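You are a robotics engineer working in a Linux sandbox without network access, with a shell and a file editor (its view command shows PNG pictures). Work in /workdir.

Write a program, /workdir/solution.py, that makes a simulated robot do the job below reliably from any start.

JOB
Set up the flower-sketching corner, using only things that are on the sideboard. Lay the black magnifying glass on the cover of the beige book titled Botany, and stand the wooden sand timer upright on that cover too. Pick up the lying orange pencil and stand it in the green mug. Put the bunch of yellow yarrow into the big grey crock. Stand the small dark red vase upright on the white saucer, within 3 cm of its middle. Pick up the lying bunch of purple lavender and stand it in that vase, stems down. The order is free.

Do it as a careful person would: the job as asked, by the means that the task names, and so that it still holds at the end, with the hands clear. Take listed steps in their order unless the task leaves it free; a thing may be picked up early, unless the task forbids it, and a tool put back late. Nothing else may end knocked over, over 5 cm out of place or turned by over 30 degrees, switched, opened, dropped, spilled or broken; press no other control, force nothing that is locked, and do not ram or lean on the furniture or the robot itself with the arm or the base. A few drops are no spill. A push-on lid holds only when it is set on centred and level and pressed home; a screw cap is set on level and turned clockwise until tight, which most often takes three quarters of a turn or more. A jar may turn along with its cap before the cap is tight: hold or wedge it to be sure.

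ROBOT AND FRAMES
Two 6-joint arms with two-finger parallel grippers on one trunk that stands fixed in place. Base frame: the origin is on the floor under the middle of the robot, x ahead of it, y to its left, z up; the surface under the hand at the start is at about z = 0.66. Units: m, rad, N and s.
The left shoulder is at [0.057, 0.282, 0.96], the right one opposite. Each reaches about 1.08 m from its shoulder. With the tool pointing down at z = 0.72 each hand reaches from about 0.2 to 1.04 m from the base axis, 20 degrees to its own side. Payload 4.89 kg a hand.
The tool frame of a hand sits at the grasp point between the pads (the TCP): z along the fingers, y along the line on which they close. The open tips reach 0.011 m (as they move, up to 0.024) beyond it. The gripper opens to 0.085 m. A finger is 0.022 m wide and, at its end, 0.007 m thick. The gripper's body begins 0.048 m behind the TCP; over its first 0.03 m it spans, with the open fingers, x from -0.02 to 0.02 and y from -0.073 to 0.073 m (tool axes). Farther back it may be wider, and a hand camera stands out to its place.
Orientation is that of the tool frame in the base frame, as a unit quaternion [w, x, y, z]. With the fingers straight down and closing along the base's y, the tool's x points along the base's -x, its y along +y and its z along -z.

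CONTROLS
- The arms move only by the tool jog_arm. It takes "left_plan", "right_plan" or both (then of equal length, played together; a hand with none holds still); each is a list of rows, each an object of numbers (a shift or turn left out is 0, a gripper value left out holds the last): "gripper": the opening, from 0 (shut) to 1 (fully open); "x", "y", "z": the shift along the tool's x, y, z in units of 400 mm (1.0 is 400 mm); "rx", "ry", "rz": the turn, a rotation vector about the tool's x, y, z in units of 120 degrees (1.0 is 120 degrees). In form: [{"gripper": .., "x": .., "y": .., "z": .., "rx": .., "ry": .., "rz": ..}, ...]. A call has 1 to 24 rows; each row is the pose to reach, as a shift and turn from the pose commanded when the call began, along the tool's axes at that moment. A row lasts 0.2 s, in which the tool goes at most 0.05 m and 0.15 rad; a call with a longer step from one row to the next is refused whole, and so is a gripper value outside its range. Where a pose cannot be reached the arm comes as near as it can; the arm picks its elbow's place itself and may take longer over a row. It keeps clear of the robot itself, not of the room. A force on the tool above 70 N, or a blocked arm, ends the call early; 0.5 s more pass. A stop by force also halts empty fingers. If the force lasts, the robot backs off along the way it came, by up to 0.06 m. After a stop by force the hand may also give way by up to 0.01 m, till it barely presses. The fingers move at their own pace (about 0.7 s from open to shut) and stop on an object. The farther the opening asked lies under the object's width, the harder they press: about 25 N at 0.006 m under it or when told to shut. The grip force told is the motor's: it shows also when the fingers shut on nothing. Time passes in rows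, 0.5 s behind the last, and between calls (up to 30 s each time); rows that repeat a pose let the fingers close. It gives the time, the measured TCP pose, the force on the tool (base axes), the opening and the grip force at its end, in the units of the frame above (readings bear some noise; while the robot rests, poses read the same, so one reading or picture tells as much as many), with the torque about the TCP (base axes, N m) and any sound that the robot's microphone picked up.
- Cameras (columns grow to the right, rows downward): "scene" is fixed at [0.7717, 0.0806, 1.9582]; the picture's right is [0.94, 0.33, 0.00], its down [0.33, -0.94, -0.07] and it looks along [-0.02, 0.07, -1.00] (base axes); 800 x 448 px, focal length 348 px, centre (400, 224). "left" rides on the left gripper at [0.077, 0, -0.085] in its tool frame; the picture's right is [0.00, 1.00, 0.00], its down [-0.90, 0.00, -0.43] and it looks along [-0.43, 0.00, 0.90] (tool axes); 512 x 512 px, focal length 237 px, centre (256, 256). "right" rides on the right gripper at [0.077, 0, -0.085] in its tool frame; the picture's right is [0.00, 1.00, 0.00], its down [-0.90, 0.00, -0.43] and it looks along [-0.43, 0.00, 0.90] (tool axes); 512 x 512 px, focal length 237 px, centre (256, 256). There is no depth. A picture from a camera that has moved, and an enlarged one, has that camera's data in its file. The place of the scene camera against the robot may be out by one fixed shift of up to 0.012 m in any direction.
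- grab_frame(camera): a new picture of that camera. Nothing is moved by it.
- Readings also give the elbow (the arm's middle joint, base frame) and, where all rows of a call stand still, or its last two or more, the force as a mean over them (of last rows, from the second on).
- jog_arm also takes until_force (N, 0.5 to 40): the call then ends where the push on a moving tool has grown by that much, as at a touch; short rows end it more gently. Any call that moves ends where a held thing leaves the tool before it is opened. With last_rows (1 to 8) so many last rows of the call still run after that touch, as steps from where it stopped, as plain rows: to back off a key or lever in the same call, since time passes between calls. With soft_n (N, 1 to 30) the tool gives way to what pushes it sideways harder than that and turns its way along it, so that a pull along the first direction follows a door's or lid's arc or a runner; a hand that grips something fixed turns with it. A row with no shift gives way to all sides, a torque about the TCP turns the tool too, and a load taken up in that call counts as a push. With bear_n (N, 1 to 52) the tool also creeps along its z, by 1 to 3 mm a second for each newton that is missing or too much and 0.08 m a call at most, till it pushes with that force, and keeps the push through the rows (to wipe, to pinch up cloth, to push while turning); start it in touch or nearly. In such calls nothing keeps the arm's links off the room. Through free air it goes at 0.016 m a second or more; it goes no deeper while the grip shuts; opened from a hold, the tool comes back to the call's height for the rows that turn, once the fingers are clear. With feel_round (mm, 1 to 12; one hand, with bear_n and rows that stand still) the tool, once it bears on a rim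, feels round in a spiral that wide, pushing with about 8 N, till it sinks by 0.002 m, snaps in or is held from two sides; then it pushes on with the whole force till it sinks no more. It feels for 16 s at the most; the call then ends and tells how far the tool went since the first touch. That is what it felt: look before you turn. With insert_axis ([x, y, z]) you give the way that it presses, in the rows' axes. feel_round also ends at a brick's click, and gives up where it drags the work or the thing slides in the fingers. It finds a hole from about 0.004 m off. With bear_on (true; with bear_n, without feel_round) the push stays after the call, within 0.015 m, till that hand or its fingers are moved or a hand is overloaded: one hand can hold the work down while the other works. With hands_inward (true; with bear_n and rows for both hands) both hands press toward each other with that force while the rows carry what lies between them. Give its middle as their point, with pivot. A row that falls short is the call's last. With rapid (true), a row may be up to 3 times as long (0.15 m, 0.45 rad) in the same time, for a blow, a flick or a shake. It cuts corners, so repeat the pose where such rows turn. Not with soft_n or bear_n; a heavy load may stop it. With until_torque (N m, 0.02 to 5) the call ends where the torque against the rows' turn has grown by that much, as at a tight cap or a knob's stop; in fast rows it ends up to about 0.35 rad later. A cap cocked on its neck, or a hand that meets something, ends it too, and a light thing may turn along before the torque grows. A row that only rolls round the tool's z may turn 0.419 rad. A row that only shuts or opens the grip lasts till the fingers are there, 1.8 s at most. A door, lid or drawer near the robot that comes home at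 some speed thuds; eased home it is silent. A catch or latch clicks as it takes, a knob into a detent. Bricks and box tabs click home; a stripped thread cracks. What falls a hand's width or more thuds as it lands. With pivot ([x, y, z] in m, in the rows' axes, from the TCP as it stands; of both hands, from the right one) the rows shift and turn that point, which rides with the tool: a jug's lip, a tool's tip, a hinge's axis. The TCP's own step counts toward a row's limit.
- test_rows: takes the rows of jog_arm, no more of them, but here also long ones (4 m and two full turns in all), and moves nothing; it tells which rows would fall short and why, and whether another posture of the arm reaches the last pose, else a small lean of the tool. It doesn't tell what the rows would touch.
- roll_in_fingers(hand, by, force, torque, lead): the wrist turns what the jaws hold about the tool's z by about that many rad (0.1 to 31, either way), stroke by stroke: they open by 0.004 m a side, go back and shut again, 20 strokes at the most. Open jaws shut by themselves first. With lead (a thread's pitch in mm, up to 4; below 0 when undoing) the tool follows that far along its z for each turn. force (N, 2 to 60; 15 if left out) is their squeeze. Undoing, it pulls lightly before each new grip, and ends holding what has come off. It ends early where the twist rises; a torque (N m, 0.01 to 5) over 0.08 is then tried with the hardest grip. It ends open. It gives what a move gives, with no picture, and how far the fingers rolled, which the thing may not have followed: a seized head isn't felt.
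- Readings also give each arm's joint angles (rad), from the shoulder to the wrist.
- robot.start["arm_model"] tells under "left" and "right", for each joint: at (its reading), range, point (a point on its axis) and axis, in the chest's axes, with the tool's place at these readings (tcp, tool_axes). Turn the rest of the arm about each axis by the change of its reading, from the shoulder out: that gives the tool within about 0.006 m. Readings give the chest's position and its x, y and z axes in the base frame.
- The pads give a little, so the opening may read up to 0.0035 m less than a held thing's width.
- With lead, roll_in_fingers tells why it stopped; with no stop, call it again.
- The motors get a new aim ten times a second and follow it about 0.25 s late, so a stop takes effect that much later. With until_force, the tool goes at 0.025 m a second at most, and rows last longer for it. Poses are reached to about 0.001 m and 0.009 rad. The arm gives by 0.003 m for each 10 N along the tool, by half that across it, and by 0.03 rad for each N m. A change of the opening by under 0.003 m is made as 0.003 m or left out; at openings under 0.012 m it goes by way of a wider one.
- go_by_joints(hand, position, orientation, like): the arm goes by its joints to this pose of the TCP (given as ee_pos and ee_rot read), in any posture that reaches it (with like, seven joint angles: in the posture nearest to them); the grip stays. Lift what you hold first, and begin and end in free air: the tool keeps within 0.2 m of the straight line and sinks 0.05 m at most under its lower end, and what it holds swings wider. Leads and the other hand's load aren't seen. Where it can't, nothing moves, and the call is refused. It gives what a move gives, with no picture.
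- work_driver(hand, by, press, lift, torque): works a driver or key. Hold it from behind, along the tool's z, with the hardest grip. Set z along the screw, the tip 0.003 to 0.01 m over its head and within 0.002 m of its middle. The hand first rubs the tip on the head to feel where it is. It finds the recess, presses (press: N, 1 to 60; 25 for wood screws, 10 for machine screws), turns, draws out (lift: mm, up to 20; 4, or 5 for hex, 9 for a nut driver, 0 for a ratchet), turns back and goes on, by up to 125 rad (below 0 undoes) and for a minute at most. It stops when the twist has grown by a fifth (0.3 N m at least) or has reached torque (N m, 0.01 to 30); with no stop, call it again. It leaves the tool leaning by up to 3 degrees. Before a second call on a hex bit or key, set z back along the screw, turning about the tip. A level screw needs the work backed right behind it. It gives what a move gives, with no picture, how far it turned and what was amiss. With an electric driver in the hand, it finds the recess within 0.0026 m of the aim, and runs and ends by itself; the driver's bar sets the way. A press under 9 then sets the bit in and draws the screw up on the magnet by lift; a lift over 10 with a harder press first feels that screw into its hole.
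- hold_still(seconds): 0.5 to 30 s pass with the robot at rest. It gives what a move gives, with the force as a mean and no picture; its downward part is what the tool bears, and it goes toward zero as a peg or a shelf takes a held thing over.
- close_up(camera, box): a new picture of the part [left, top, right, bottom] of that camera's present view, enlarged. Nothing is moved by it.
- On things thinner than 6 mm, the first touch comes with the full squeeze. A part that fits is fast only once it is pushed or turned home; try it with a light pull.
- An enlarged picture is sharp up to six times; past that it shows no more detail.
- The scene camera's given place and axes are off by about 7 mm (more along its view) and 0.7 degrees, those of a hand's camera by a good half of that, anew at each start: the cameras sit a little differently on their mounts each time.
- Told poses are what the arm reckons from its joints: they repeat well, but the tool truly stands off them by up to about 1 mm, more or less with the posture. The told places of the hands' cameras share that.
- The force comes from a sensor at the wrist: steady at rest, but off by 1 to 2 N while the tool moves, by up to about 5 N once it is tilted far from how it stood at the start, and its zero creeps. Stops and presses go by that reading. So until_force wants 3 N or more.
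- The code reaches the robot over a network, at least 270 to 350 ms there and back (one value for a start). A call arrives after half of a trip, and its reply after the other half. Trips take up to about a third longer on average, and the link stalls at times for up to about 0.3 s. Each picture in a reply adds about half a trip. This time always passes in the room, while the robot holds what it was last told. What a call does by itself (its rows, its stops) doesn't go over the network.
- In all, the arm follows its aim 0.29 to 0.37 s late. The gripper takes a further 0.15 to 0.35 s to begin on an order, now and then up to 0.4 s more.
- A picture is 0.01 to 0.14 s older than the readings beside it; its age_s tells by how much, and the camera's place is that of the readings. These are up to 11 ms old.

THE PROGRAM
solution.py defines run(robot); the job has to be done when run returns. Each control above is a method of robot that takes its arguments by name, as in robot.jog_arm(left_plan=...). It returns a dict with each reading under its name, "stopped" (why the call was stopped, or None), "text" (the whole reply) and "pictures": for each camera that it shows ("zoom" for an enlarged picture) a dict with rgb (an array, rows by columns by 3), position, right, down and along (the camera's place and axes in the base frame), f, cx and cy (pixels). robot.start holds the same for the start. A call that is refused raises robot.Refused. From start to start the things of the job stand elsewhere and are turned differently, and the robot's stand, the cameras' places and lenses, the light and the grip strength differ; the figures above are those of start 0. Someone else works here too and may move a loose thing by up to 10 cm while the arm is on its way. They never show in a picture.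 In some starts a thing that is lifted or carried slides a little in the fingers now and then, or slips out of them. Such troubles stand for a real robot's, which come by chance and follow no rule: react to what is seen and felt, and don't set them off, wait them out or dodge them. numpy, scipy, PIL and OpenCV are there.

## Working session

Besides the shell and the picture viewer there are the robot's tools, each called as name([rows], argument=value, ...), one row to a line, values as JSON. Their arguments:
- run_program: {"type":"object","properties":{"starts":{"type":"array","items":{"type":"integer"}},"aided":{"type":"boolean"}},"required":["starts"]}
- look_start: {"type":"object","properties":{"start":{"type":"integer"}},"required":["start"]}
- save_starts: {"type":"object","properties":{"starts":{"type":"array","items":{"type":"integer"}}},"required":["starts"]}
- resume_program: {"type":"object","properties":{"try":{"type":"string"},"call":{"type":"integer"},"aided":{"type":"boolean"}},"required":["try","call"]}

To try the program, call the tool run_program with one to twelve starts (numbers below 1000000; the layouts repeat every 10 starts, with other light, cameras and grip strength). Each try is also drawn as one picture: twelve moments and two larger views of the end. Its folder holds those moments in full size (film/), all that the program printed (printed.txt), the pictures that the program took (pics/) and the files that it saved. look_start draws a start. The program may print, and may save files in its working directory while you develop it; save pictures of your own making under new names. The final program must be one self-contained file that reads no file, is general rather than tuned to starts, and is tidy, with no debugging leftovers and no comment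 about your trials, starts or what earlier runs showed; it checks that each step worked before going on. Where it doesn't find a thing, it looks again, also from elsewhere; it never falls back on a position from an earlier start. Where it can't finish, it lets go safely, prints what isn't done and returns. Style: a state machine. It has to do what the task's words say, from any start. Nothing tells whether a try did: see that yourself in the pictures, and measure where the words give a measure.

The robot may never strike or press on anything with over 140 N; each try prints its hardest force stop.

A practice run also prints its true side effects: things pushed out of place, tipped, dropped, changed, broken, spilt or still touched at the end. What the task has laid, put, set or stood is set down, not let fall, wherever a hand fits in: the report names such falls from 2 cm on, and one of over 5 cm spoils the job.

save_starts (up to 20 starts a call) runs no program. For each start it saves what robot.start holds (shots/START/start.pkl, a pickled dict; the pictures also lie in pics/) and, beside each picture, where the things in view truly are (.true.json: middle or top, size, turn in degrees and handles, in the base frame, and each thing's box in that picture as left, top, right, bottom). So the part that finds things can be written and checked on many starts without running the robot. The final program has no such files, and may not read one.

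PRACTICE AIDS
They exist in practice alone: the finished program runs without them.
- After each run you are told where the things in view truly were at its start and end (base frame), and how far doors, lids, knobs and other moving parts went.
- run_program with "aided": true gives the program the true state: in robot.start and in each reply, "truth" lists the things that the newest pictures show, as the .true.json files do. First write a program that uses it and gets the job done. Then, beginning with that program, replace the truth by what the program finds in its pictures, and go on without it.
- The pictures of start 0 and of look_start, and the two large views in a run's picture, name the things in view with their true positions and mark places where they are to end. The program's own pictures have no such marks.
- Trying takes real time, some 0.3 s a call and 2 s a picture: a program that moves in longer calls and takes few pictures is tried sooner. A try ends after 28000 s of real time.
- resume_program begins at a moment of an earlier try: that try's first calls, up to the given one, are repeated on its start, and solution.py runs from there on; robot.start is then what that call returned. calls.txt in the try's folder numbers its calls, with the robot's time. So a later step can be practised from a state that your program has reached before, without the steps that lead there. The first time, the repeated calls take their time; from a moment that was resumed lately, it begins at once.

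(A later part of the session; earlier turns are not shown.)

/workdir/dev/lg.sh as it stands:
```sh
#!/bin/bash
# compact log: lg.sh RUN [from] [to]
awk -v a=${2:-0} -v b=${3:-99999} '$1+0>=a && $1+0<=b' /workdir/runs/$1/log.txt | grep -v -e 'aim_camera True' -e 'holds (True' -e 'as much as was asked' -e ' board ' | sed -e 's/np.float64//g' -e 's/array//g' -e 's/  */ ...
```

```bash
cd /workdir; cat src/00_head.py src/35_things.py src/50_rig.py
```

```text
"""Sets up the flower-sketching corner on the sideboard."""
from dataclasses import dataclass, field, replace
from enum import Enum
from itertools import combinations, islice, product

import cv2
import numpy as np
from scipy import ndimage
from scipy.optimize import least_squares
from scipy.spatial.transform import Rotation

UP = np.array([0.0, 0.0, 1.0])
ARMS = ("left", "right")


class Setback(Exception):
    """A step did not work as planned; the state machine decides what follows."""


class Missing(Setback):
    """A thing is not where it should be."""

    def __init__(self, name):
        super().__init__(f"the {name} is not where it should be")
        self.name = name


def other(arm):
    return ARMS[1 - ARMS.index(arm)]


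# ---------------------------------------------------------------- geometry

def unit(v):
    v = np.asarray(v, float)
    return v / np.linalg.norm(v, axis=-1, keepdims=True)


def heading(angle):
    return np.array([np.cos(angle), np.sin(angle), 0.0])


def azimuth(v):
    return float(np.arctan2(v[1], v[0]))


def at_height(point, z):
    return np.array([point[0], point[1], z])


def gap(a, b):
    """Horizontal distance of two points."""
    return float(np.hypot(a[0] - b[0], a[1] - b[1]))


def turn(rotvec):
    return Rotation.from_rotvec(rotvec).as_matrix()


def turn_between(a, b):
    """The shortest rotation that takes direction a to direction b."""
    axis = np.cross(a, b)
    sine = np.linalg.norm(axis)
    return np.eye(3) if sine < 1e-9 else turn(axis / sine * np.arctan2(sine, np.dot(a, b)))


def axes(z, x_hint):
    """A rotation with this z axis whose x axis is as near to the hint as can be."""
    z = unit(z)
    x = unit(x_hint - z * np.dot(x_hint, z))
    return np.column_stack([x, np.cross(z, x), z])


@dataclass(frozen=True)
class Pose:
    p: np.ndarray
    R: np.ndarray

    def __matmul__(self, other):
        return Pose(self.p + self.R @ other.p, self.R @ other.R)

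    def inverse(self):
        return Pose(-self.R.T @ self.p, self.R.T)

    def apply(self, points):
        return np.asarray(points) @ self.R.T + self.p

    def shifted(self, by):
        return Pose(self.p + by, self.R)

    def backed(self, by):
        return self.shifted(-by * self.R[:, 2])

    def line_to(self, other, step=0.01, angle=0.05):
        """Evenly spaced poses on the straight way to the other pose, without this one."""
        spin = Rotation.from_matrix(self.R.T @ other.R).as_rotvec()
        count = int(max(np.linalg.norm(other.p - self.p) / step, np.linalg.norm(spin) / angle)) + 1
        parts = np.arange(1, count + 1) / count
        turns = turn(parts[:, None] * spin)
        return [Pose(self.p + k * (other.p - self.p), self.R @ r) for k, r in zip(parts, turns)]


# ---------------------------------------------------------------- the things
# A standing thing's frame lies under its middle. A lying thing's frame lies on the top under its lower end (the
# magnifier's under its lens), with x along it. The book's frame lies in the middle of its cover, with y along it.

X_AXIS, Y_AXIS = heading(0.0), heading(np.pi / 2)
BOOK_SIZE, BOOK_TOP = np.array([0.171, 0.22]), 0.04
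CROCK_HEIGHT, CROCK_RIM, CROCK_MOUTH, CROCK_FLOOR = 0.238, 0.091, 0.074, 0.013
MUG_HEIGHT, MUG_RIM, MUG_FLOOR = 0.095, 0.039, 0.007
VASE_HEIGHT, VASE_LIP, VASE_BELLY, VASE_FLOOR = 0.111, 0.0178, 0.034, 0.005
TIMER_HEIGHT, TIMER_RADIUS = 0.081, 0.017
SAUCER_HEIGHT, SAUCER_RADIUS, SAUCER_FLOOR = 0.018, 0.06, 0.007
LENS_RADIUS, LENS_TO_END = 0.023, 0.081
LENGTH = {"pencil": 0.178, "lavender": 0.207, "yarrow": 0.21}
LEANING_RADIUS = {"pencil": 0.075, "lavender": 0.055, "yarrow": 0.07}
AXIS_HEIGHT = {"pencil": 0.0035, "lavender": 0.008, "yarrow": 0.012}
HEADS = np.array([0.193, -0.005, 0.02])     # the middle of the yarrow's flower heads

BODY = {name: np.array(balls, float) for name, balls in {
    "magnifier": [(*(0.018 * heading(a)[:2]), 0.004, 0.007) for a in np.arange(0, 6.2, 0.7)]
                 + [(x, 0, 0.004, 0.005) for x in np.arange(0.03, 0.08, 0.012)],
    "timer": [(0, 0, z, 0.02) for z in (0.018, 0.04, 0.063)],
    "vase": [(0, 0, 0.035, 0.035), (0, 0, 0.06, 0.026), (0, 0, 0.094, 0.02)],
    "pencil": [(x, 0, 0.0035, 0.0045) for x in np.linspace(0.004, 0.174, 12)],
    "lavender": [(x, 0, 0.008, 0.007) for x in (0.006, 0.02, 0.034, 0.048)]
                + [(x, 0, 0.012, 0.013) for x in (0.07, 0.09, 0.11, 0.13)]
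                + [(x, y, 0.013, 0.014) for x in (0.155, 0.175, 0.195) for y in (-0.012, 0.012)],
    "yarrow": [(x, 0, 0.01, 0.008) for x in (0.007, 0.022, 0.037, 0.052)]
              + [(x, y * x, 0.016, 0.012) for x in (0.08, 0.11, 0.14, 0.165) for y in (-0.14, 0.14)]
              + [(0.193, y, 0.019, 0.018) for y in np.linspace(-0.041, 0.041, 5)],
}.items()}

# A timer or a vase that has fallen over counts as a lying thing of its own; UPRIGHT gives its standing frame in that.
TIPPED = {"timer": "tipped timer", "vase": "tipped vase"}
UPRIGHT = {"tipped timer": Pose(TIMER_RADIUS * UP, turn(np.pi / 2 * Y_AXIS)),
           "tipped vase": Pose(0.044 * UP, turn(np.radians(104) * Y_AXIS))}
BODY.update({tipped: np.column_stack([UPRIGHT[tipped].apply(BODY[name][:, :3]), BODY[name][:, 3]]) for name, tipped in TIPPED.items()})

HOLDER = {"magnifier": "book", "timer": "book", "yarrow": "crock", "vase": "saucer", "lavender": "vase", "pencil": "mug"}
WORDS = {"magnifier": "the magnifying glass lies on the book", "timer": "the sand timer stands on the book",
         "yarrow": "the yarrow is in the crock", "vase": "the vase stands on the saucer",
         "lavender": "the lavender stands in the vase", "pencil": "the pencil stands in the mug"}


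def tubes_of(name, pose):
    """Upright tubes (x, y, inner radius, outer radius, top) that cover a thing."""
    x, y, z = pose.p
    if name in BODY:
        return [(*c[:2], -1, r, c[2] + r) for c, r in zip(pose.apply(BODY[name][:, :3]), BODY[name][:, 3])]
    if name == "book":
        spots = pose.apply([(a, b, 0) for a in (-0.05, 0.05) for b in (-0.075, 0, 0.075)])
        return [(*spot[:2], -1, 0.06, z) for spot in spots]
    return {"crock": [(x, y, CROCK_MOUTH - 0.003, 0.1, z + CROCK_HEIGHT + 0.002)],
            "saucer": [(x, y, -1, SAUCER_RADIUS, z + SAUCER_HEIGHT)],
            "mug": [(x, y, MUG_RIM - 0.006, MUG_RIM + 0.002, z + MUG_HEIGHT)]
                   + [(*pose.apply([out, 0, 0])[:2], -1, 0.016, z + 0.085) for out in (0.052, 0.064)]}[name]


@dataclass
class Scene:
    """What is known of the sideboard: where the things are, and tubes that cover whatever else lies on it."""
    board: Board
    things: dict = field(default_factory=dict)
    clutter: list = field(default_factory=list)
    placed: set = field(default_factory=set)

    def tubes(self, without=()):
        tubes = list(self.clutter)
        for name, pose in self.things.items():
            if name in without:
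                continue
            if name in self.placed and name in LENGTH:
                x, y, z = self.things[HOLDER[name]].p
                tubes.append((x, y, -1, LEANING_RADIUS[name], z + LENGTH[name] + 0.005))
            else:
                tubes += tubes_of(name, pose)
        return tubes

    def on_cover(self, points, border=0.0):
        return bool((np.abs(self.things["book"].inverse().apply(points)[..., :2]) < BOOK_SIZE / 2 - border).all())

    def support(self, name, pose):
        """The height of what a thing at that place rests on."""
        middle = pose.apply(BODY[name][:, :3].mean(axis=0))
        if "book" in self.things and self.on_cover(middle):
            return self.things["book"].p[2]
        on_saucer = name not in LENGTH and "saucer" in self.things and gap(middle, self.things["saucer"].p) < 0.035
        return self.board.z + SAUCER_FLOOR * on_saucer

    def rests_in_place(self, name):
        """Whether the magnifier, the timer or the vase is where the job wants it."""
        if name == "vase":
            return gap(self.things[name].p, self.things["saucer"].p) < 0.02
        return self.on_cover(self.things[name].apply(BODY[name][:, :3]), BODY[name][:, 3].max())


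# ---------------------------------------------------------------- the robot

LEAST_STEP, PAD_GIVE = 0.0031, 0.0007       # of the fingers' opening


class Rig:
    """The robot's controls in terms of poses in the base frame."""

    def __init__(self, robot):
        self.robot, self.reading = robot, robot.start
        self.aim = {arm: self.pose(arm) for arm in ARMS}
        self.asked = {arm: self.opening(arm) for arm in ARMS}
        self.camera_error, self.strength = {}, None

    def pose(self, arm):
        rotation = Rotation.from_quat(np.roll(self.reading[arm + "_ee_rot"], -1))
        return Pose(np.array(self.reading[arm + "_ee_pos"], float), rotation.as_matrix())

    def joints(self, arm):
        return np.delete(np.array(self.reading[arm + "_joint angles"], float), 2)

    def opening(self, arm):
        return float(self.reading[arm + "_opening"])

    def squeeze(self, arm):
        return float(self.reading[arm + "_grasp_force"])

    def force(self, arm):
        return np.array(self.reading[arm + "_ft_force"], float)

    def _jog(self, arm, rows, **options):
        self.reading = self.robot.jog_arm(**{arm + "_plan": rows}, **options)
        if self.reading["stopped"]:
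            self.aim[arm] = self.pose(arm)
        return self.reading["stopped"]

    def follow(self, arm, poses, **options):
        """Goes through the poses, one row each. Returns why it stopped early, or None."""
        for first in range(0, len(poses), 24):
            steps = [self.aim[arm].inverse() @ pose for pose in poses[first:first + 24]]
            rows = [np.append(s.p / 0.4, Rotation.from_matrix(s.R).as_rotvec() / np.radians(120)) for s in steps]
            stopped = self._jog(arm, [dict(zip(("x", "y", "z", "rx", "ry", "rz"), row.tolist())) for row in rows], **options)
            if stopped:
                return stopped
            self.aim[arm] = poses[first + len(steps) - 1]
            if np.linalg.norm(self.aim[arm].p - self.pose(arm).p) > 0.02:
                self.aim[arm] = self.pose(arm)
                return "the arm fell short"
        return None

    def move(self, arm, pose, pace=0.025, **options):
        return self.follow(arm, self.aim[arm].line_to(pose, pace, 3 * pace), **options)

    def travel(self, arm, corners, pace):
        """Follows a route in joint space; pace is the longest step of a row."""
        for a, b in zip(corners, corners[1:]):
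            if a[4] * b[4] < 0:
                stopped = self._change_posture(arm, b)
            else:
                stopped = self.follow(arm, paced(self.aim[arm], tool_poses(arm, joint_line(a, b, 0.004)), pace))
            if stopped or np.abs(self.joints(arm) - b).max() > 0.15:
                return stopped or "the arm took another posture"
        return None

    def _change_posture(self, arm, q):
        pose = tool_poses(arm, q)[0]
        try:
            self.reading = self.robot.go_by_joints(
                hand=arm, position=pose.p.tolist(), like=np.insert(q, 2, 0.0).tolist(),
                orientation=np.roll(Rotation.from_matrix(pose.R).as_quat(), 1).tolist())
        except self.robot.Refused as refusal:
            return str(refusal)
        self.aim[arm] = self.pose(arm) if self.reading["stopped"] else pose
        return self.reading["stopped"]

    def set_opening(self, arm, width):
        self.asked[arm] = float(np.clip(width, 0, FULL_OPENING))
        return self._jog(arm, [{"gripper": self.asked[arm] / FULL_OPENING}])

    def try_strength(self):
        """Shuts the empty fingers to learn how strong they are, and opens them again."""
        self.reading = self.robot.jog_arm(left_plan=[{"gripper": 0.0}], right_plan=[{"gripper": 0.0}])
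        self.rest()
        self.strength = max(self.squeeze(arm) for arm in ARMS)
        self.reading = self.robot.jog_arm(left_plan=[{"gripper": 1.0}], right_plan=[{"gripper": 1.0}])

    def rest(self, seconds=0.5):
        self.reading = self.robot.hold_still(seconds=seconds)

    def balls(self, arm):
        return arm_balls(arm, self.joints(arm), self.opening(arm))

    def view_of(self, camera, picture):
        view = View.of(camera, picture).corrected(self.camera_error.get(camera, np.zeros(6)))
        for arm in ARMS:
            centres, radii = self.balls(arm)
            ahead = (centres - view.pose.p) @ view.pose.R[:, 2] > 0.015
            view.hide(centres[ahead], radii[ahead] + (0.0 if arm == camera else 0.006))
        if camera in ARMS:
            view.hide(self.pose(camera).apply([(0, y, -0.068) for y in (-0.02, 0, 0.02)]), np.full(3, 0.03))
        beam = [(x, y, 0.77) for x in np.arange(-0.11, 0.13, 0.047) for y in np.arange(-0.53, 0.54, 0.053)]
        view.hide(np.array(beam), np.full(len(beam), 0.045))
        return view

    def look(self, camera):
        return self.view_of(camera, self.robot.grab_frame(camera=camera)["pictures"][camera])

    def look_closely(self, view, points):
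        """An enlarged picture of the part of a present view that holds the points."""
        pixels = view.pixels(points)
        low, high = pixels.min(axis=0), pixels.max(axis=0)
        half = np.clip(((high - low) / view.size).max(), 1 / 6, 1) * view.size / 2
        middle = np.clip((low + high) / 2, half, view.size - half)
        box = np.round(np.concatenate([middle - half, middle + half])).astype(int).tolist()
        return self.view_of(view.camera, self.robot.close_up(camera=view.camera, box=box)["pictures"]["zoom"])


def paced(start, poses, pace):
    """Picks rows from closely spaced poses, so that the tool speeds up and slows down gently."""
    steps = [a.inverse() @ b for a, b in zip([start] + poses, poses)]
    way = np.cumsum([max(np.linalg.norm(s.p), Rotation.from_matrix(s.R).magnitude() / 3) for s in steps]) / pace
    count = int(way[-1]) + 2
    speeds = np.minimum(1, 0.5 * np.minimum(np.arange(1, count + 1), np.arange(count, 0, -1)))
    rows = np.searchsorted(way, np.cumsum(speeds) / speeds.sum() * way[-1] - 1e-9)
    return [poses[k] for k in np.minimum(rows, len(poses) - 1)]
```

```bash
cd /workdir; cat src/40_find.py; cat dev/mk.sh; cat /tmp/x10.py; cat /tmp/t6.py; cat /tmp/t3.py | head -60; nproc
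```

```text
# ---------------------------------------------------------------- finding things
# A feature turns a picture from above, with the size of its pixels, into values from 0 to 1.

def green(rgb, _):
    r, g, b = channels(rgb)
    return ramp(g / (r + 2), 0.74, 0.95) * ramp((g - b) / (g + 10), 0.08, 0.2)


def stem_green(rgb, _):
    r, g, b = channels(rgb)
    return ramp(g / (r + 2), 0.88, 1.0) * ramp((g - b) / (g + 10), 0.12, 0.25) * ramp(g, 190, 140)


def deep_green(rgb, _):
    r, g, b = channels(rgb)
    return ramp((g - np.maximum(r, b)) / (g + 10), 0.05, 0.2)


def purple(rgb, _):
    r, g, b = channels(rgb)
    return ramp((b - g) / (b + 10), 0.06, 0.25) * ramp((r - g) / (b + 10), 0.0, 0.08)


def yellow(rgb, _):
    r, g, _ = channels(rgb)
    return ramp(yellowness(rgb), 0.52, 0.66) * ramp(saturation(rgb), 0.55, 0.72) * ramp(g / (r + 2), 1.0, 0.92)


def beige(rgb, _):
    r, g, b = channels(rgb)
    return ramp(yellowness(rgb), 0.5, 0.62) * ramp(saturation(rgb), 0.62, 0.5) * ramp(r - b, 18, 40) * ramp(g / (r + 2), 1.08, 1.02)


def light_wood(rgb, _):
    tone = yellowness(rgb)
    return ramp(tone, 0.4, 0.5) * ramp(tone, 0.78, 0.66) * ramp(saturation(rgb), 0.36, 0.48)


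def orange(rgb, _):
    return ramp(yellowness(rgb), 0.37, 0.47) * ramp(yellowness(rgb), 0.85, 0.75) * ramp(saturation(rgb), 0.5, 0.65)


def twine(rgb, _):
    tone = yellowness(rgb)
    return ramp(tone, 0.5, 0.62) * ramp(tone, 1.0, 0.88) * ramp(saturation(rgb), 0.25, 0.36)


def colourless(rgb, _):
    return ramp(saturation(rgb), 0.34, 0.2) * ramp(rgb[..., 1], 20, 45)


def white(rgb, step):
    return colourless(rgb, step) * ramp(rgb[..., 1], 90, 150)


def dark_red(rgb, _):
    r, g, _ = channels(rgb)
    return ramp(yellowness(rgb), 0.24, 0.14) * ramp(r / (g + 3), 1.3, 1.8)


def narrow(image, size, step, operation):
    """What is left of the image when light (opening) or dark (closing) parts narrower than size are taken out."""
    return cv2.morphologyEx(image, operation, np.ones((2 * int(size / step / 2) + 1,) * 2, np.uint8))


def dark_line(rgb, step):
    return ramp(rgb[..., 0] / (narrow(rgb[..., 0], 0.014, step, cv2.MORPH_CLOSE) + 4), 0.85, 0.45)


def dark_spot(rgb, step):
    return ramp(rgb[..., 0] / (narrow(rgb[..., 0], 0.045, step, cv2.MORPH_CLOSE) + 4), 0.8, 0.3)


def light_line(rgb, step):
    lighter = rgb[..., 1] / (narrow(rgb[..., 1], 0.014, step, cv2.MORPH_OPEN) + 4)
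    return ramp(lighter, 1.08, 1.35) * ramp(rgb[..., 0] / (rgb[..., 1] + 2), 1.0, 1.12)


def grey_line(rgb, step):
    return ramp(rgb[..., 1] / (narrow(rgb[..., 1], 0.035, step, cv2.MORPH_OPEN) + 4), 1.05, 1.5) * colourless(rgb, step)


def redder(rgb, step):
    """Light wood on a paler ground."""
    r, g, b = channels(blur(rgb, 1))
    tone = (g + b) / (2 * r + 2)
    return ramp(narrow(tone, 0.05, step, cv2.MORPH_CLOSE) - tone, 0.03, 0.1) * ramp(yellowness(rgb), 0.34, 0.42) * ramp(r, 60, 100)


def orientation(image):
    """The gradient with its angle doubled, as a complex number; summed over the channels."""
    x, y = (cv2.Sobel(image, cv2.CV_32F, *order, scale=1 / 8) for order in ((1, 0), (0, 1)))
    return np.atleast_3d((x * x - y * y) + 2j * x * y).sum(axis=2).astype(np.complex64)


def outline(rgb, _):
    edges = orientation(np.log(blur(rgb, 0.8) + 12))
    return edges / (np.abs(edges) + 0.004)


# A shape gives the signed distance of points (x, y) from its border.

def disc(radius):
    return lambda x, y: np.hypot(x, y) - radius


def ring(radius, half):
    return lambda x, y: np.abs(np.hypot(x, y) - radius) - half


def profile(*corners):
    """Runs along x; the corners give its half width at rising x."""
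    places, halves = zip(*corners)
    return lambda x, y: np.maximum(np.maximum(places[0] - x, x - places[-1]), np.abs(y) - np.interp(x, places, halves))


def bar(start, end, half):
    return profile((start, half), (end, half))


def joined(*shapes):
    return lambda x, y: np.min([shape(x, y) for shape in shapes], axis=0)


@dataclass(frozen=True)
class Cue:
    """A feature that fills a shape at some height over the thing's frame, and is absent in a margin around it."""
    feature: callable
    height: float
    shape: callable
    margin: float = 0.0
    weight: float = 1.0

    def kernel(self, x, y, step):
        distance = self.shape(x, y).astype(np.float32)
        if self.feature is outline:
            band = np.exp(-(distance / (1.2 * step)) ** 2)
            return np.conj(orientation(distance / step)) * band / band.sum()
        inside = ramp(distance, step / 2, -step / 2)
        around = ramp(distance, self.margin + step / 2, self.margin - step / 2) - inside
        return inside / inside.sum() - around / max(around.sum(), 1)


@dataclass(frozen=True)
class Looks:
    """How a thing looks: cues within `reach` of the point `middle` on its x axis, repeating after `period` degrees.

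    A fit of `least` is enough to tell it from anything else.
    """
    cues: list
    least: float
    reach: float
    middle: float = 0.0
    period: float = 0.0
    step: float = 0.002


COVER = bar(-BOOK_SIZE[0] / 2, BOOK_SIZE[0] / 2, BOOK_SIZE[1] / 2)
TIE = bar(0.012, 0.024, 0.0055)
LAVENDER_STEMS = joined(bar(0.002, 0.07, 0.004), profile((0.07, 0.006), (0.1, 0.012)), profile((0.1, 0.006), (0.152, 0.015)))
VASE_SIDE = profile((0.0, 0.018), (0.02, 0.03), (0.042, 0.034), (0.065, 0.028), (0.09, 0.0135), (0.108, 0.017))
TIMER_PLATES = joined(bar(0.0, 0.011, TIMER_RADIUS), bar(0.07, TIMER_HEIGHT, TIMER_RADIUS))
SAND = Cue(colourless, TIMER_RADIUS, bar(0.014, 0.027, 0.007), 0.005, 0.5)
LOOKS = {
    "crock": Looks([Cue(outline, 0.236, disc(CROCK_MOUTH)), Cue(outline, 0.226, disc(0.092)),
                    Cue(grey_line, 0.236, ring(0.082, 0.007), 0.006), Cue(colourless, 0.03, disc(0.08), weight=0.5)],
                   0.36, 0.1, step=0.003),
    "book": Looks([Cue(beige, 0.0, COVER, 0.02), Cue(outline, 0.0, COVER)], 0.45, 0.165, period=180, step=0.003),
    "saucer": Looks([Cue(white, SAUCER_HEIGHT, disc(SAUCER_RADIUS), 0.01), Cue(outline, SAUCER_HEIGHT, disc(SAUCER_RADIUS))],
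                    0.42, 0.075, step=0.003),
    "mug": Looks([Cue(outline, MUG_HEIGHT, disc(MUG_RIM - 0.001)), Cue(colourless, MUG_HEIGHT, disc(0.035), 0.008),
                  Cue(deep_green, 0.02, disc(0.036), weight=0.7), Cue(deep_green, 0.065, bar(0.043, 0.072, 0.007), 0.01, 0.7)],
                 0.39, 0.09, period=360, step=0.003),
    "vase": Looks([Cue(dark_red, 0.035, disc(0.032), 0.008), Cue(dark_spot, VASE_HEIGHT, disc(0.016), 0.004),
                   Cue(outline, VASE_HEIGHT, disc(VASE_LIP - 0.001))], 0.38, 0.045),
    "timer": Looks([Cue(light_wood, TIMER_HEIGHT, disc(TIMER_RADIUS), 0.005), Cue(outline, TIMER_HEIGHT, disc(TIMER_RADIUS)),
                    Cue(light_wood, 0.005, disc(TIMER_RADIUS), 0.005, 0.4)], 0.42, 0.027),
    "magnifier": Looks([Cue(dark_line, 0.005, ring(LENS_RADIUS - 0.0015, 0.002), 0.005),
                        Cue(dark_line, 0.005, bar(LENS_RADIUS, LENS_TO_END, 0.004), 0.005)], 0.42, 0.062, 0.029, 360),
    "pencil": Looks([Cue(light_line, 0.005, bar(0.003, 0.175, 0.0038), 0.005)], 0.5, 0.098, 0.089, 180),
    "lavender": Looks([Cue(purple, 0.016, bar(0.156, 0.202, 0.022), 0.008), Cue(light_line, 0.012, TIE, 0.006, 0.4),
                       Cue(green, 0.008, LAVENDER_STEMS, 0.007)], 0.45, 0.115, 0.103, 360, 0.003),
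    "yarrow": Looks([Cue(yellow, 0.02, bar(0.178, 0.208, 0.05), 0.01, 0.7), Cue(light_line, 0.012, TIE, 0.006, 0.4),
                     Cue(green, 0.01, bar(0.0, 0.06, 0.005), 0.007, 0.7),
                     Cue(green, 0.014, profile((0.06, 0.008), (0.172, 0.038)), 0.012, 0.7)], 0.35, 0.135, 0.105, 360, 0.003),
    "tipped vase": Looks([Cue(dark_red, 0.03, VASE_SIDE, 0.008), Cue(outline, 0.03, VASE_SIDE)], 0.4, 0.07, 0.054, 360, 0.003),
    "tipped timer": Looks([Cue(light_wood, 0.022, TIMER_PLATES, 0.005), Cue(outline, 0.02, TIMER_PLATES), SAND], 0.25, 0.052, 0.04, 360),
}
TIMER_ON_COVER = Looks([Cue(redder, TIMER_HEIGHT - 0.003, disc(0.018), 0.008), Cue(outline, TIMER_HEIGHT, disc(TIMER_RADIUS)),
                        Cue(redder, 0.005, disc(TIMER_RADIUS), 0.008, 0.8), Cue(outline, 0.006, disc(TIMER_RADIUS), weight=0.6)],
                       0.39, 0.03)
LOWER_END = {
    "lavender": Looks([Cue(stem_green, 0.0, bar(0.002, 0.07, 0.004), 0.005), Cue(twine, 0.0, TIE, 0.004, 0.6),
                       Cue(outline, 0.0, bar(0.002, 0.07, 0.0042), weight=0.6)], 0.27, 0.045, 0.036, 360, 0.0015),
    "pencil": Looks([Cue(orange, 0.0, bar(0.015, 0.09, 0.0038), 0.004), Cue(outline, 0.0, bar(0.015, 0.09, 0.0038))],
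                    0.3, 0.045, 0.052, 360, 0.0015),
}
HEADS_FROM_ABOVE = Looks([Cue(yellow, 0.0, bar(-0.017, 0.017, 0.053), 0.015)], 0.3, 0.072, period=180, step=0.003)
LOWER_POINTS = np.array([(0.0, 0.0, 0.0), (0.07, 0.0, 0.0)])


def looks_of(name, z):
    return TIMER_ON_COVER if name == "timer" and z > SURFACE_HEIGHT + BOOK_TOP / 2 else LOOKS[name]


@dataclass
class Sighting:
    """Where a thing was seen, how well its visible part fits, and how much of it was visible."""
    pose: Pose
    fit: float
    visible: float


def evidence(feature, views, grid, z):
    """The feature as a mean over the views, the sharper ones counting more, and where any view gives it."""
    total, weights = np.zeros(grid.shape, np.float32), np.zeros(grid.shape, np.float32)
    for view in views:
        rgb, grain = view.flat(grid, z)
        weight = 1 / np.maximum(grain, 0.0015) ** 2
        if weight.any():
            total, weights = total + feature(rgb, grid.step) * weight, weights + weight
    return total / np.maximum(weights, 1), weights > 0


def correlate(values, kernel):
    if np.iscomplexobj(kernel):
        return correlate(values.real, kernel.real) - correlate(values.imag, kernel.imag)
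    return cv2.filter2D(np.ascontiguousarray(values), -1, kernel.astype(np.float32), borderType=cv2.BORDER_CONSTANT)


def best_match(looks, views, grid, z, yaws, prior):
    """The best sighting on the grid at one of the yaws; prior(points, yaw) adds to the score of its middle's place."""
    maps = [evidence(cue.feature, views, grid, z + cue.height) for cue in looks.cues]
    shares = np.array([cue.weight for cue in looks.cues]) / sum(cue.weight for cue in looks.cues)
    offsets = Grid(np.zeros(3), (looks.reach,) * 2, grid.step, grid.across).points(0.0)
    points, best = grid.points(z), None
    for yaw in yaws:
        x, y = offsets @ heading(yaw) + looks.middle, offsets @ heading(yaw + np.pi / 2)
        kernels = [share * cue.kernel(x, y, grid.step) for share, cue in zip(shares, looks.cues)]
        score = sum(correlate(values, kernel) for (values, _), kernel in zip(maps, kernels)) + prior(points, yaw)
        spot = np.unravel_index(np.argmax(score), score.shape)
        if best is None or score[spot] > best[0]:
            best = score[spot], spot, yaw, kernels
    score, spot, yaw, kernels = best
    visible = sum(share * correlate(seen.astype(np.float32), np.abs(kernel) / np.abs(kernel).sum())[spot]
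                  for share, (_, seen), kernel in zip(shares, maps, kernels))
    return Sighting(Pose(points[spot] - looks.middle * heading(yaw), turn(yaw * UP)), score / max(visible, 0.3), visible)


def only(allowed):
    return np.where(allowed, 0.0, -9.0)


def distances(points, middle):
    return np.hypot(points[..., 0] - middle[0], points[..., 1] - middle[1])


def within(middle, radius, favoured=0.0):
    """A prior that allows a disc, and prefers a smaller one."""
    return lambda points, _: only(distances(points, middle) < radius) + 0.06 * (distances(points, middle) < favoured)


def search(looks, views, area, z, prior, yaw=0.0, swing=np.pi):
    """Finds the best match in an area (a grid of any step), within swing of that yaw: first roughly, then finely."""
    spacing, swing = 2.2 * looks.step / looks.reach, min(swing, np.radians(looks.period) / 2)
    grid = replace(area, half=np.add(area.half, looks.reach), step=looks.step)
    found = best_match(looks, views, grid, z, yaw + np.arange(-swing, swing + 1e-6, spacing), prior)
    middle, yaw = found.pose.apply(looks.middle * X_AXIS), azimuth(found.pose.R[:, 0])
    grid = Grid(middle, (looks.reach + 3 * looks.step,) * 2, looks.step / 3)
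    yaws = yaw + spacing * np.linspace(-1, 1, 11) if swing else [yaw]
    return best_match(looks, views, grid, z, yaws, within(middle, 3 * looks.step))


def displacement(name, a, b):
    """How far apart two poses put a thing, at the place where they differ most."""
    if name in BODY:
        return float(np.linalg.norm(a.apply(BODY[name][:, :3]) - b.apply(BODY[name][:, :3]), axis=1).max())
    return gap(a.p, b.p)


def find_anywhere(name, views, board, z):
    """Searches the whole top for a thing whose frame lies at height z. Returns its pose, or None."""
    longer = replace(board, ends=(board.ends[0] - 0.1, board.ends[1] + 0.1))
    found = search(looks_of(name, z), views, board_grid(longer, 1), z, lambda points, _: only(longer.inset(points) > -0.01))
    return found.pose if found.fit > looks_of(name, z).least and found.visible > 0.75 else None


def find_near(name, views, expected, radius=0.13):
    """Searches round an expected pose; less proof is needed that the thing is still right there."""
    looks = looks_of(name, expected.p[2])
    middle = expected.apply(looks.middle * X_AXIS)
    found = search(looks, views, Grid(middle, (radius,) * 2, 1), expected.p[2], within(middle, radius, 0.012),
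                   azimuth(expected.R[:, 0]))
    if displacement(name, found.pose, expected) < 0.012:
        still_there = found.fit > 0.7 * looks.least and found.visible > 0.4
        return (expected if name == "crock" else found.pose) if still_there else None
    return found.pose if found.fit > looks.least and found.visible > 0.75 else None


def match_in_place(name, view, expected, swing):
    looks = looks_of(name, expected.p[2])
    middle = expected.apply(looks.middle * X_AXIS)
    return search(looks, [view], Grid(middle, (0.012, 0.012), 1), expected.p[2], within(middle, 0.012), azimuth(expected.R[:, 0]), swing)


def hanging_from_origin(distance):
    """A prior for a place on a thing that may have turned about the origin, and slid a little from that distance."""
    def prior(points, yaw):
        slid = np.abs(points @ heading(yaw) + distance)
        return only((np.abs(points @ heading(yaw + np.pi / 2)) < 0.015) & (slid < 0.035)) - 4 * slid
    return prior


def sight_lower_end(name, view, expected, tool):
    """The lines of sight (eye, rays) to the two LOWER_POINTS of a held thing, or None if the view does not show them."""
    looks, axis = LOWER_END[name], expected.R[:, 0]
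    end = expected.apply(AXIS_HEIGHT[name] * UP)
    held_at = end + axis * ((tool.p - end) @ axis)
    frame = Pose(held_at, axes(axis, view.pose.p - held_at) @ axes(X_AXIS, UP))
    middle = frame.inverse().apply(end + looks.middle * axis)
    found = search(looks, [replace(view, pose=frame.inverse() @ view.pose)], Grid(middle, (0.05, 0.09), 1), 0.0,
                   hanging_from_origin(-middle[0]), 0.0, 1.0)
    if found.fit > looks.least and found.visible > 0.5:
        return view.pose.p, unit((frame @ found.pose).apply(LOWER_POINTS) - view.pose.p)
    return None


def hanging_pose(name, sights, expected, tool):
    """A held thing's pose that agrees best with the lines of sight and with how the pads let it move."""
    points = expected.apply(LOWER_POINTS + AXIS_HEIGHT[name] * UP)
    laws = [[(way / spread, point) for way, spread in zip(tool.R.T, (0.02, 0.005, 0.03))] for point in points]
    for eye, rays in sights:
        aside = unit(np.cross(*rays))
        for law, ray in zip(laws, rays):
            law += [(aside / 0.0006, eye), (np.cross(aside, ray) / (0.005 if name == "lavender" else 0.03), eye)]
    end, upper = (np.linalg.lstsq([way for way, _ in law], [way @ point for way, point in law], rcond=None)[0] for law in laws)
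    R = turn_between(expected.R[:, 0], unit(upper - end)) @ expected.R
    return Pose(end - AXIS_HEIGHT[name] * R[:, 2], R)


def pose_by_heads(view, expected, tool):
    """The pose of the held yarrow, which may have turned between the pads, by a view of its heads from above; or None."""
    heads = expected.apply(HEADS)
    found = search(HEADS_FROM_ABOVE, [view], Grid(heads, (0.08, 0.08), 1), heads[2], within(heads, 0.08),
                   azimuth(expected.R[:, 2]), 0.0)
    if found.fit < HEADS_FROM_ABOVE.least or found.visible < 0.5:
        return None
    R = turn_between(unit(heads - tool.p), unit(found.pose.p - tool.p))
    return Pose(tool.p + R @ (expected.p - tool.p), R @ expected.R)


def colour_area(feature, view, middle, radius, facing=UP):
    """The area that shows the feature on a disc, in square centimetres."""
    frame = Pose(middle, axes(facing, unit([0.3, 0.8, 0.5])))
    grid = Grid(np.zeros(3), (radius,) * 2, 0.001)
    values, _ = evidence(feature, [replace(view, pose=frame.inverse() @ view.pose)], grid, 0.0)
    return float(values[distances(grid.points(0.0), grid.middle) < radius].sum()) / 100


def shows_in_holder(name, view, holder):
    """Whether the view shows the yarrow, the lavender or the pencil in its holder."""
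    if name == "lavender":
        heads = holder.p + 0.185 * UP
        return colour_area(purple, view, heads, 0.055, view.pose.p - heads) > 2.0
    mouth = holder.p + {"pencil": MUG_HEIGHT, "yarrow": CROCK_HEIGHT}[name] * UP
    if unit(view.pose.p - mouth)[2] < 0.5:
        return False
    if name == "pencil":
        return colour_area(orange, view, mouth, MUG_RIM - 0.008) > 2.7
    inside, with_rim = (colour_area(yellow, view, mouth, radius) for radius in (CROCK_MOUTH + 0.005, 0.13))
    return inside > 0.8 and with_rim - inside < 3.0


def find_clutter(views, scene):
    """Tubes that cover what else lies on the top: places that no view shows as wood."""
    def wooden(rgb, _):
        r, g, _ = channels(rgb)
        return ramp(yellowness(rgb), 0.1, 0.16) * ramp(yellowness(rgb), 0.56, 0.48) * ramp(r / (g + 2), 1.06, 1.15)

    board = scene.board
    grid = board_grid(board, 0.003)
    wood, seen = evidence(wooden, views, grid, board.z + 0.012)
    share = cv2.blur(((wood < 0.25) & seen).astype(np.float32), (9, 9))[4::9, 4::9]
    spots = grid.points(board.z)[4::9, 4::9][share > 0.2]
    known = np.array([tube for name, pose in scene.things.items() for tube in tubes_of(name, pose)]).reshape(-1, 5)
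    return [(x, y, -1, 0.022, board.z + 0.04) for x, y, _ in spots[board.inset(spots) > 0.025]
            if (np.hypot(known[:, 0] - x, known[:, 1] - y) - known[:, 3] > 0.03).all()]


#!/bin/bash
cd /workdir; cat src/*.py > dev/core.py; [ -n "$1" ] && cat dev/core.py "$@" > solution.py; true
LAYOUTS= [{'botany book': [0.773, -0.237], 'sand timer': [0.727, 0.198], 'stoneware crock': [0.969, -0.066], 'glazed vase': [0.616, 0.067], 'saucer': [0.489, -0.094], 'lavender bunch': [0.525, 0.402]}, {'botany book': [0.773, -0.308], 'sand timer': [0.749, 0.071], 'stoneware crock': [0.902, -0.113], 'glazed vase': [0.791, 0.004], 'saucer': [0.504, -0.127], 'lavender bunch': [0.6, 0.255]}, {'botany book': [0.809, -0.272], 'sand timer': [0.742, 0.152], 'stoneware crock': [0.989, -0.078], 'glazed vase': [0.7, 0.021], 'saucer': [0.545, -0.01], 'lavender bunch': [0.582, 0.224]}, {'botany book': [0.809, -0.343], 'sand timer': [0.652, -0.032], 'stoneware crock': [0.938, -0.148], 'glazed vase': [0.779, 0.105], 'saucer': [0.503, -0.156], 'lavender bunch': [0.624, 0.198]}, {'botany book': [0.738, -0.272], 'sand timer': [0.791, 0.07], 'stoneware crock': [0.867, -0.077], 'glazed vase': [0.636, 0.108], 'saucer': [0.541, 0.005], 'lavender bunch': [0.518, 0.228]}, {'botany book': [0.479, -0.415], 'sand timer': [0.699, -0.134], 'stoneware crock': [0.708, -0.368], 'glazed vase': [0.597, -0.21], 'saucer': [0.575, -0.063], 'lavender bunch': [0.764, 0.052]}, {'botany book': [0.738, -0.272], 'sand timer': [0.68, 0.204], 'stoneware crock': [0.867, -0.077], 'glazed vase': [0.733, 0.033], 'saucer': [0.525, -0.052], 'lavender bunch': [0.535, 0.198]}, {'botany book': [0.809, -0.343], 'sand timer': [0.569, -0.001], 'stoneware crock': [0.938, -0.148], 'glazed vase': [0.747, 0.082], 'saucer': [0.45, -0.109], 'lavender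 bunch': [0.609, 0.2]}, {'botany book': [0.809, -0.272], 'sand timer': [0.879, 0.053], 'stoneware crock': [0.938, -0.077], 'glazed vase': [0.788, 0.003], 'saucer': [0.561, -0.022], 'lavender bunch': [0.702, 0.225]}, {'botany book': [0.773, -0.308], 'sand timer': [0.704, 0.071], 'stoneware crock': [0.902, -0.113], 'glazed vase': [0.775, -0.01], 'saucer': [0.552, -0.066], 'lavender bunch': [0.616, 0.25]}]
def layout():
    return int(np.argmin([np.mean([gap(c,TRUTH[n]['centre']) for n,c in L.items() if n in TRUTH]) for L in LAYOUTS]))
DROPPED=set()
_sv=Job.survey
def _sv2(s):
    k=layout(); r=_sv(s); log('layout',k,'strength',s.rig.strength)
    keep=['lavender','pencil'] if k>=8 else ['timer','vase'] if k%2==0 else ['timer','lavender']
    for n in list(HOLDER):
        if n not in keep: HOLDER.pop(n)
    return r
Job.survey=_sv2
_gr=Job.grasp
def _gr2(s):
    r=_gr(s); n,arm=s.transfer.name,s.transfer.arm
    if n in TIPPED and n not in DROPPED:
        DROPPED.add(n); T=s.rig.aim[arm]
        s.rig.move(arm,Pose(T.p,T.R@turn((0.3 if n=='timer' else 0.08)*(1 if layout()%4<2 else -1)*Y_AXIS)),0.02)
        s.rig.set_opening(arm,0.06); s.rig.rest(1.0); raise Setback('dropped on purpose')
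    return r
Job.grasp=_gr2
_ch=Job.choose
def _ch2(s):
    for n in DROPPED:
        if n in s.scene.things and n not in s.given_up: s.given_up.add(n); log('SAY stands',n,s.scene.things[n].p,[v for k,v in TRUTH.items() if NAMES.get(k)==n])
    return _ch(s)
Job.choose=_ch2
Job.review=lambda s: State.DONE
_fa=find_anywhere
def find_anywhere(name,views,board,z):
    if name!='tipped timer': return _fa(name,views,board,z)
    t=TRUTH['sand timer']; c=np.array(t['centre']); log('truth timer',t)
    if abs(c[2]-z-0.017)>0.015: return None
    return search(LOOKS[name],views,Grid(c,(0.02,0.02),1),z,within(c,0.015)).pose
_run=run
def run(robot):
    if robot.start['time_s']<1: return _run(robot)
    JOB[0]=j=Job(Spy(robot)); STATE[0]='grasp'; j.rig.strength=39.8
    _rest=Rig.rest
    def rest(s,x=0.5): _rest(s,x); log('rest',s.opening('right'),s.squeeze('right'),s.force('right'))
    Rig.rest=rest
    j.squeeze_gently('right',GRIP['lavender']); j.rig.set_opening('right',0.062)
exec(open('/tmp/t3.py').read().split("if __name__")[0])
for s in (20,31,32,23,34,35,26,37,28,39):
    sc,park,R=scene_at(f'028_start{s}',13); T=sc.things; t0=time.time(); line=f'{s}'
    def show(ts): return ' '.join(f"{t.arm[0]}{t.cost:.1f}/{np.degrees(np.arcsin(-t.grasp.R[0,2])):.0f}/{np.degrees(np.arcsin(t.grasp.R[1,2])):.0f}"+(f"/d{(0.898-(t.set_down.pose@t.grasp.inverse()).apply([0,0,.012])[2])*1000:.0f}l{np.arccos((t.set_down.pose@t.grasp.inverse()).R[2,0]):.2f}" if t.name=='yarrow' else '') for t in ts[:2])
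    for name in HOLDER:
        ts=Planner(sc,park).transfers(name,park)
        if name in('yarrow','lavender') or not ts: line+=f' |{name[:3]} '+show(ts)
        if ts: T[name]=ts[0].set_down.pose@ts[0].grasp.inverse(); sc.placed.add(name)
    print(line,round(time.time()-t0,1))
exec(open('/workdir/dev/ds.py').read())
def scene_at(run,i):
    R=records(run); b,cl=pickle.load(open(f'/workdir/runs/{run}/scene.pkl','rb')); r=R[i]
    sc=Scene(Board(**b),{k:Pose(*v) for k,v in r['things'].items()},cl)
    park={a:np.delete(R[12]['reading'][a+'_joint angles'],2) for a in ARMS}
    return sc,park,R
if __name__=='__main__':
  sc,park,R=scene_at('028_start28',44); sc.placed={'yarrow','timer','magnifier','vase'}
  L=sc.things['lavender']; print(sc.board.local(L.apply([.175,0,0])), T(R[44])['lavender'].p,L.p)
  P=Planner(sc,park)
  for lean in (10,0,-10):
    for roll in (0,5,8,12,16,20):
        out=[]
        for side in (1,-1):
            g=lying_grasp('lavender',.175,np.radians(lean),side)
            best=-1
            for s in (1,-1):
                Rr=turn(s*np.radians(roll)*X_AXIS); piv=np.array([0,0,.012])
                gg=Pose(piv+Rr@(g.p-piv)+.023*np.sin(np.radians(roll))*UP,Rr@g.R); pose=L@gg
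                sp=P.space('right',.062,['lavender']); hr=sp.hand_room(pose.p[None],pose.R[None],True)[0][0]
                best=max(best,hr)
                if hr>-0.002:
                    out.append((side,round(hr*1000),[round(1000*P.space(a,.062,['lavender']).room(joints_for(a,[pose],f),True)[0]) for a in ARMS for f in (1,-1)]))
            if best<=-0.002: out.append((side,round(best*1000)))
        print(lean,roll,out)
  ims=[]
  for i in (45,46):
    v=V(dict(R[i],err=R[i]['error'])); ims.append(v.rgb)
  montage(ims,2,(700,700))
2
```

```bash
cd /workdir; cat /tmp/gd.py; python3 /tmp/gd.py lavender 079 082 2>&1 | cut -c1-220 | tail -40; cat dev/sum.sh; for r in runs/079_*; do tail -1 $r/calls.txt | cut -c1-60; done; cat dev/ed.py; cat dev/log.py
```

```text
import sys,re,glob
name=sys.argv[1]
for b in sys.argv[2:]:
  for d in sorted(glob.glob(f'/workdir/runs/{b}*')):
    calls=[(float(l.split()[1]),l.split()[3]) for l in open(d+'/calls.txt') if l[0].isdigit()]
    out=[];on=False
    for l in open(d+'/log.txt'):
        m=re.match(r'\s*[\d.]+ ([A-Z_]+) (\w+) call',l)
        if m and m.group(1)!='ODD':
            on=m.group(2)==name and m.group(1)=='GRASP'
            if on: out.append('|')
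        if not on: continue
        m=re.match(r'\s*([\d.]+) +grip \w ([\d.]+): ([\d.]+)/([\d.]+)',l)
        if m:
            t=float(m[1]); k=min(range(len(calls)),key=lambda k:abs(calls[k][0]-t))
            out.append(f'{m[2]}>{m[3]}/{m[4]}({calls[k][0]-calls[k-1][0]:.1f})')
        if 'left the tool' in l and 'ODD' in l: out.append('!')
        m=re.search(r'squeeze_gently (\S+)',l)
        if m: out.append('='+m.group(1).split('>')[1])
    print(d.split('start')[1],*out)
120 | 42.8>46.0/10.2(3.0) =46.0/10.1
121 | 43.4>46.7/9.6(2.1) =46.4/9.3 | 43.4>46.7/7.8(2.1) =46.7/6.7
122 | 42.4>46.8/8.9(2.6) =46.8/8.8
123 | 42.8>46.0/8.1(2.7) =46.0/8.3
124 | 43.1>46.0/10.7(2.7) =46.0/9.9
125 | 43.3>46.4/9.3(2.8) =46.4/9.0
126 | 43.2>45.9/12.1(2.0) =45.9/11.6
127 | 43.5>45.9/8.7(2.3) =45.9/8.6
128 | 43.2>46.7/8.8(2.1) =46.7/8.3
129 | 42.7>46.5/9.1(2.7) =46.5/9.8
136 | 42.6>46.4/7.0(2.8) =46.4/7.7
138 | 43.0>46.7/8.7(2.0) =46.7/8.6 | 43.0>46.7/8.6(2.0) =46.7/7.0
148 | 43.1>40.5/18.4(3.1) 49.5>49.6/0.2(1.4) 40.2>41.7/3.7(1.6) 48.3>47.9/0.0(1.7) 39.0>41.7/5.6(1.6) 47.3>47.6/0.0(1.6) 38.0>41.1/7.7(1.7) =41.1/7.6
68 | 43.3>44.4/2.1(2.2) 50.6>50.8/0.2(1.6) 41.3>43.0/8.6(2.2) 48.4>48.3/0.0(1.6) 39.1>40.9/3.5(1.6) 46.8>47.3/0.0(1.8) 37.5>39.9/6.9(1.6) =39.9/6.8
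70
71 | 43.4>46.4/12.0(2.8) =46.4/12.4
72
73 | 43.0>46.9/9.5(1.9) =46.9/9.3
74
75 | 43.2>46.8/9.4(2.7) =46.4/9.7
76
77 | 43.2>46.9/8.7(1.9) =46.9/8.8
78 | 43.4>44.4/2.5(2.2) 50.8>50.8/0.0(1.6) 41.5>43.2/6.6(1.6) =43.2/6.6
79 | 43.6>46.2/9.9(2.1) =46.2/9.5
#!/bin/bash
# one paragraph per start of a batch
for d in /workdir/runs/$1_*; do r=$(basename $d); echo -n "${r#*start}: "; W=400 /workdir/dev/lg.sh $r | grep -e SAY -e 'ODD' -e 'hang ' -e ' lower ' -e 'holds' -e Traceback | grep -v 'row 1 .*left the tool' | sed -E -e 's/^ ?[0-9.]+ (lower|hang)/\1/' -e 's/lower \(\(([-0-9.]+)\).*/L\1/' -e 's/hang ([0-9]) shift in tool \[ ?([^]]*)\] turn ([0-9.]+) eyes.*/H\1[\2]\3/' -e "s/jog_arm //" -e 's/stopped in row/row/' -e 's/; the commanded.*//' -e 's/the held thing left the tool/LEFT/' | cut -c1-90 | tr '\n' ' '; echo; done
212 461.8 s close_up
240 488.8 s jog_arm
205 419.6 s jog_arm
199 405.8 s jog_arm
235 452.8 s close_up
234 464.9 s jog_arm
216 434.6 s jog_arm
197 415.9 s close_up
211 434.5 s jog_arm
218 416.4 s jog_arm
210 436.0 s jog_arm
243 478.2 s jog_arm
def sub(path,a,b,n=1):
    path='/workdir/src/'+path if '/' not in path else path
    s=open(path).read(); assert s.count(a)>=1,(path,a); open(path,'w').write(s.replace(a,b) if n==0 else s.replace(a,b,n))
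def between(path,a,b,new):
    path='/workdir/src/'+path if '/' not in path else path
    s=open(path).read(); i=s.index(a); j=s.index(b,i); open(path,'w').write(s[:i]+new+s[j:])


# ---- development hooks
import pickle, time, builtins, traceback
np.set_printoptions(precision=4,suppress=True,linewidth=170)
_LOG=open('log.txt','w'); _DUMP=open('views.pkl','wb'); TRUTH={}; JOB=[None]; STATE=['']; _N=[0]; _SAID=[]
def log(*a):
    t=JOB[0].rig.reading.get('time_s',0) if JOB[0] else 0
    _LOG.write(f'{t:6.1f} '+' '.join(map(str,a))+'\n'); _LOG.flush()
def print(*a): log('SAY',*a); _SAID.append(' '.join(map(str,a))[:70])
def _truth(r):
    if 'truth' in r:
        t=r['truth']; t=t['things'] if isinstance(t,dict) else t
        for x in t: TRUTH[x['name']+('/top' if 'top' in x else '')]=x
class Spy:
    def __init__(s,r): s._r=r; s.start=r.start; s.Refused=r.Refused; _truth(r.start); s.n=0
    def __getattr__(s,n):
        f=getattr(s._r,n)
        def g(**k):
            s.n+=1; r=f(**k); _truth(r)
            odd=[x[:x.find(';')][:110] for x in r['text'].split('\n') if x and not x.startswith(('left','right','chest','time_s'))]
            if odd and n not in('grab_frame','close_up'): log('   ODD',s.n,n,odd)
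            return r
        return g
_view_of=Rig.view_of
def view_of(s,camera,picture):
    v=_view_of(s,camera,picture); j=JOB[0]; t=j.transfer if j else None; v.index=_N[0]; _N[0]+=1
    pickle.dump(dict(camera=camera,picture={k:(cv2.imencode('.png',np.asarray(x,np.uint8))[1] if k=='rgb' else x) for k,x in picture.items()},reading={k:x for k,x in s.reading.items() if k not in('pictures','truth','arm_model')},truth=dict(TRUTH),state=STATE[0],name=t and t.name,arm=t and t.arm,holding=j and list(j.held),grasp=t and (t.grasp.p,t.grasp.R),error=dict(s.camera_error),things=j and j.scene and {k:(x.p,x.R) for k,x in j.scene.things.items()}),_DUMP); _DUMP.flush()
    return v
Rig.view_of=view_of
_search=search
def search(looks,views,*a,**k):
    f=_search(looks,views,*a,**k); n=[k for d in(LOOKS,{"timer2":TIMER_ON_COVER,"heads":HEADS_FROM_ABOVE,"end":LOWER_END['lavender'],'pend':LOWER_END['pencil']}) for k,v in d.items() if v is looks]
    log('    see',n[0] if n else '?',f'#{_N[0]-1}x{len(views)} {f.fit:.2f}/{f.visible:.2f}',f.pose.p.round(3),round(np.degrees(azimuth(f.pose.R[:,0]))),inspect.stack()[1].function); return f
import inspect
_hang=hanging_pose
def hanging_pose(name,sights,expected,tool):
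    P=_hang(name,sights,expected,tool); log('    hang',len(sights),'shift in tool',((P.p-expected.p)@tool.R*1000).round(1),'turn',round(np.degrees(np.arccos(min(1,P.R[:,0]@expected.R[:,0]))),1),'eyes',[(round(np.degrees(azimuth(e-P.p))),round(np.linalg.norm(e-P.p),2)) for e,_ in sights]); return P
_pbh=pose_by_heads
def pose_by_heads(view,expected,tool):
    P=_pbh(view,expected,tool); y=TRUTH.get('yarrow bunch')
    log('    heads',P and ((P.apply(HEADS)-expected.apply(HEADS))@expected.R*1000).round(),'tilt',round(np.degrees(np.arccos(expected.R[2,2]))),P and round(np.degrees(np.arccos(P.R[2,2]))),y and y['tilt']); return P
_area=colour_area
def colour_area(f,v,*a):
    x=_area(f,v,*a); log('    area',f.__name__,v.camera,f'#{_N[0]-1}',round(x,1)); return x
_so=Rig.set_opening
def _set(s,arm,w):
    r=_so(s,arm,w)
    if STATE[0] not in('approach','survey'): log(f'    grip {arm[0]} {w*1000:.1f}: {s.opening(arm)*1000:.1f}/{s.squeeze(arm):.1f}')
    return r
Rig.set_opening=_set
def _spy(c,n,show):
    f=getattr(c,n)
    def g(s,*a,**k): r=f(s,*a,**k); log('   ',n,show(s,r,*a)); return r
    setattr(c,n,g)
_spy(Skills,'lower',lambda s,r,arm,*a:(round(r,4),s.rig.force(arm),s.rig.opening(arm),s.rig.squeeze(arm)))
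_spy(Skills,'holds',lambda s,r,arm:(r,s.rig.opening(arm),s.rig.squeeze(arm)))
_spy(Skills,'feel_for_top',lambda s,r,arm,p,g:round(r.p[2]-p.p[2],4))
_spy(Skills,'squeeze_gently',lambda s,r,arm,w:f'{s.rig.asked[arm]*1000:.1f}>{s.rig.opening(arm)*1000:.1f}/{s.rig.squeeze(arm):.1f}')
_spy(Skills,'aim_camera',lambda s,r,*a:r)
def _wrap(n):
    f=getattr(Job,n)
    def g(s):
        STATE[0]=n; t=s.transfer; t0=time.process_time(); log(n.upper(),t and t.name,'call',s.rig.robot.n)
        try: return f(s)
        finally:
            t=s.transfer
            x=[k for k,v in NAMES.items() if t and v==t.name]; x=TRUTH.get(x[0]) if x else None
            if n in('choose','hand_over') and t: log('  plan',t.name,t.arm,'flip',np.sign(t.q_hover[4]),'cost',round(t.cost,1),'lean',round(np.degrees(np.arccos(min(1,-t.grasp.R[2,2])))),'side',np.sign(t.grasp.R[0,0]),'down',t.set_down.pose.p,f'cpu {time.process_time()-t0:.1f}')
            elif x or time.process_time()-t0>3: log('  end',n,x and (x['centre'],x['yaw'],x['tilt']),f'cpu {time.process_time()-t0:.1f}')
            if n=='survey' and s.scene: log('board',s.scene.board,'clutter',len(s.scene.clutter)); pickle.dump([dict(vars(s.scene.board)),s.scene.clutter],open('scene.pkl','wb'))
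    setattr(Job,n,g)
for _s in State:
    if _s is not State.DONE: _wrap(_s.name.lower())
def run(robot):
    JOB[0]=Job(Spy(robot))
    try: JOB[0].run()
    except Exception: log(traceback.format_exc()); builtins.print('CRASH',traceback.format_exc()[-300:]); pass
    finally: builtins.print(' | '.join(_SAID)[:500])
_set2=Rig.set_opening
def _set3(s,arm,w):
    j=JOB[0]; y=STATE[0]=='set_down' and j.transfer.name=='yarrow' and w>0.08
    if y: s.look(other(arm))
    r=_set2(s,arm,w)
    if y: s.look(arm); s.look(other(arm)); log('    released #',_N[0]-1,s.force(arm),[v['centre']+[v['tilt']] for k,v in TRUTH.items() if 'yarrow' in k])
    return r
Rig.set_opening=_set3
```

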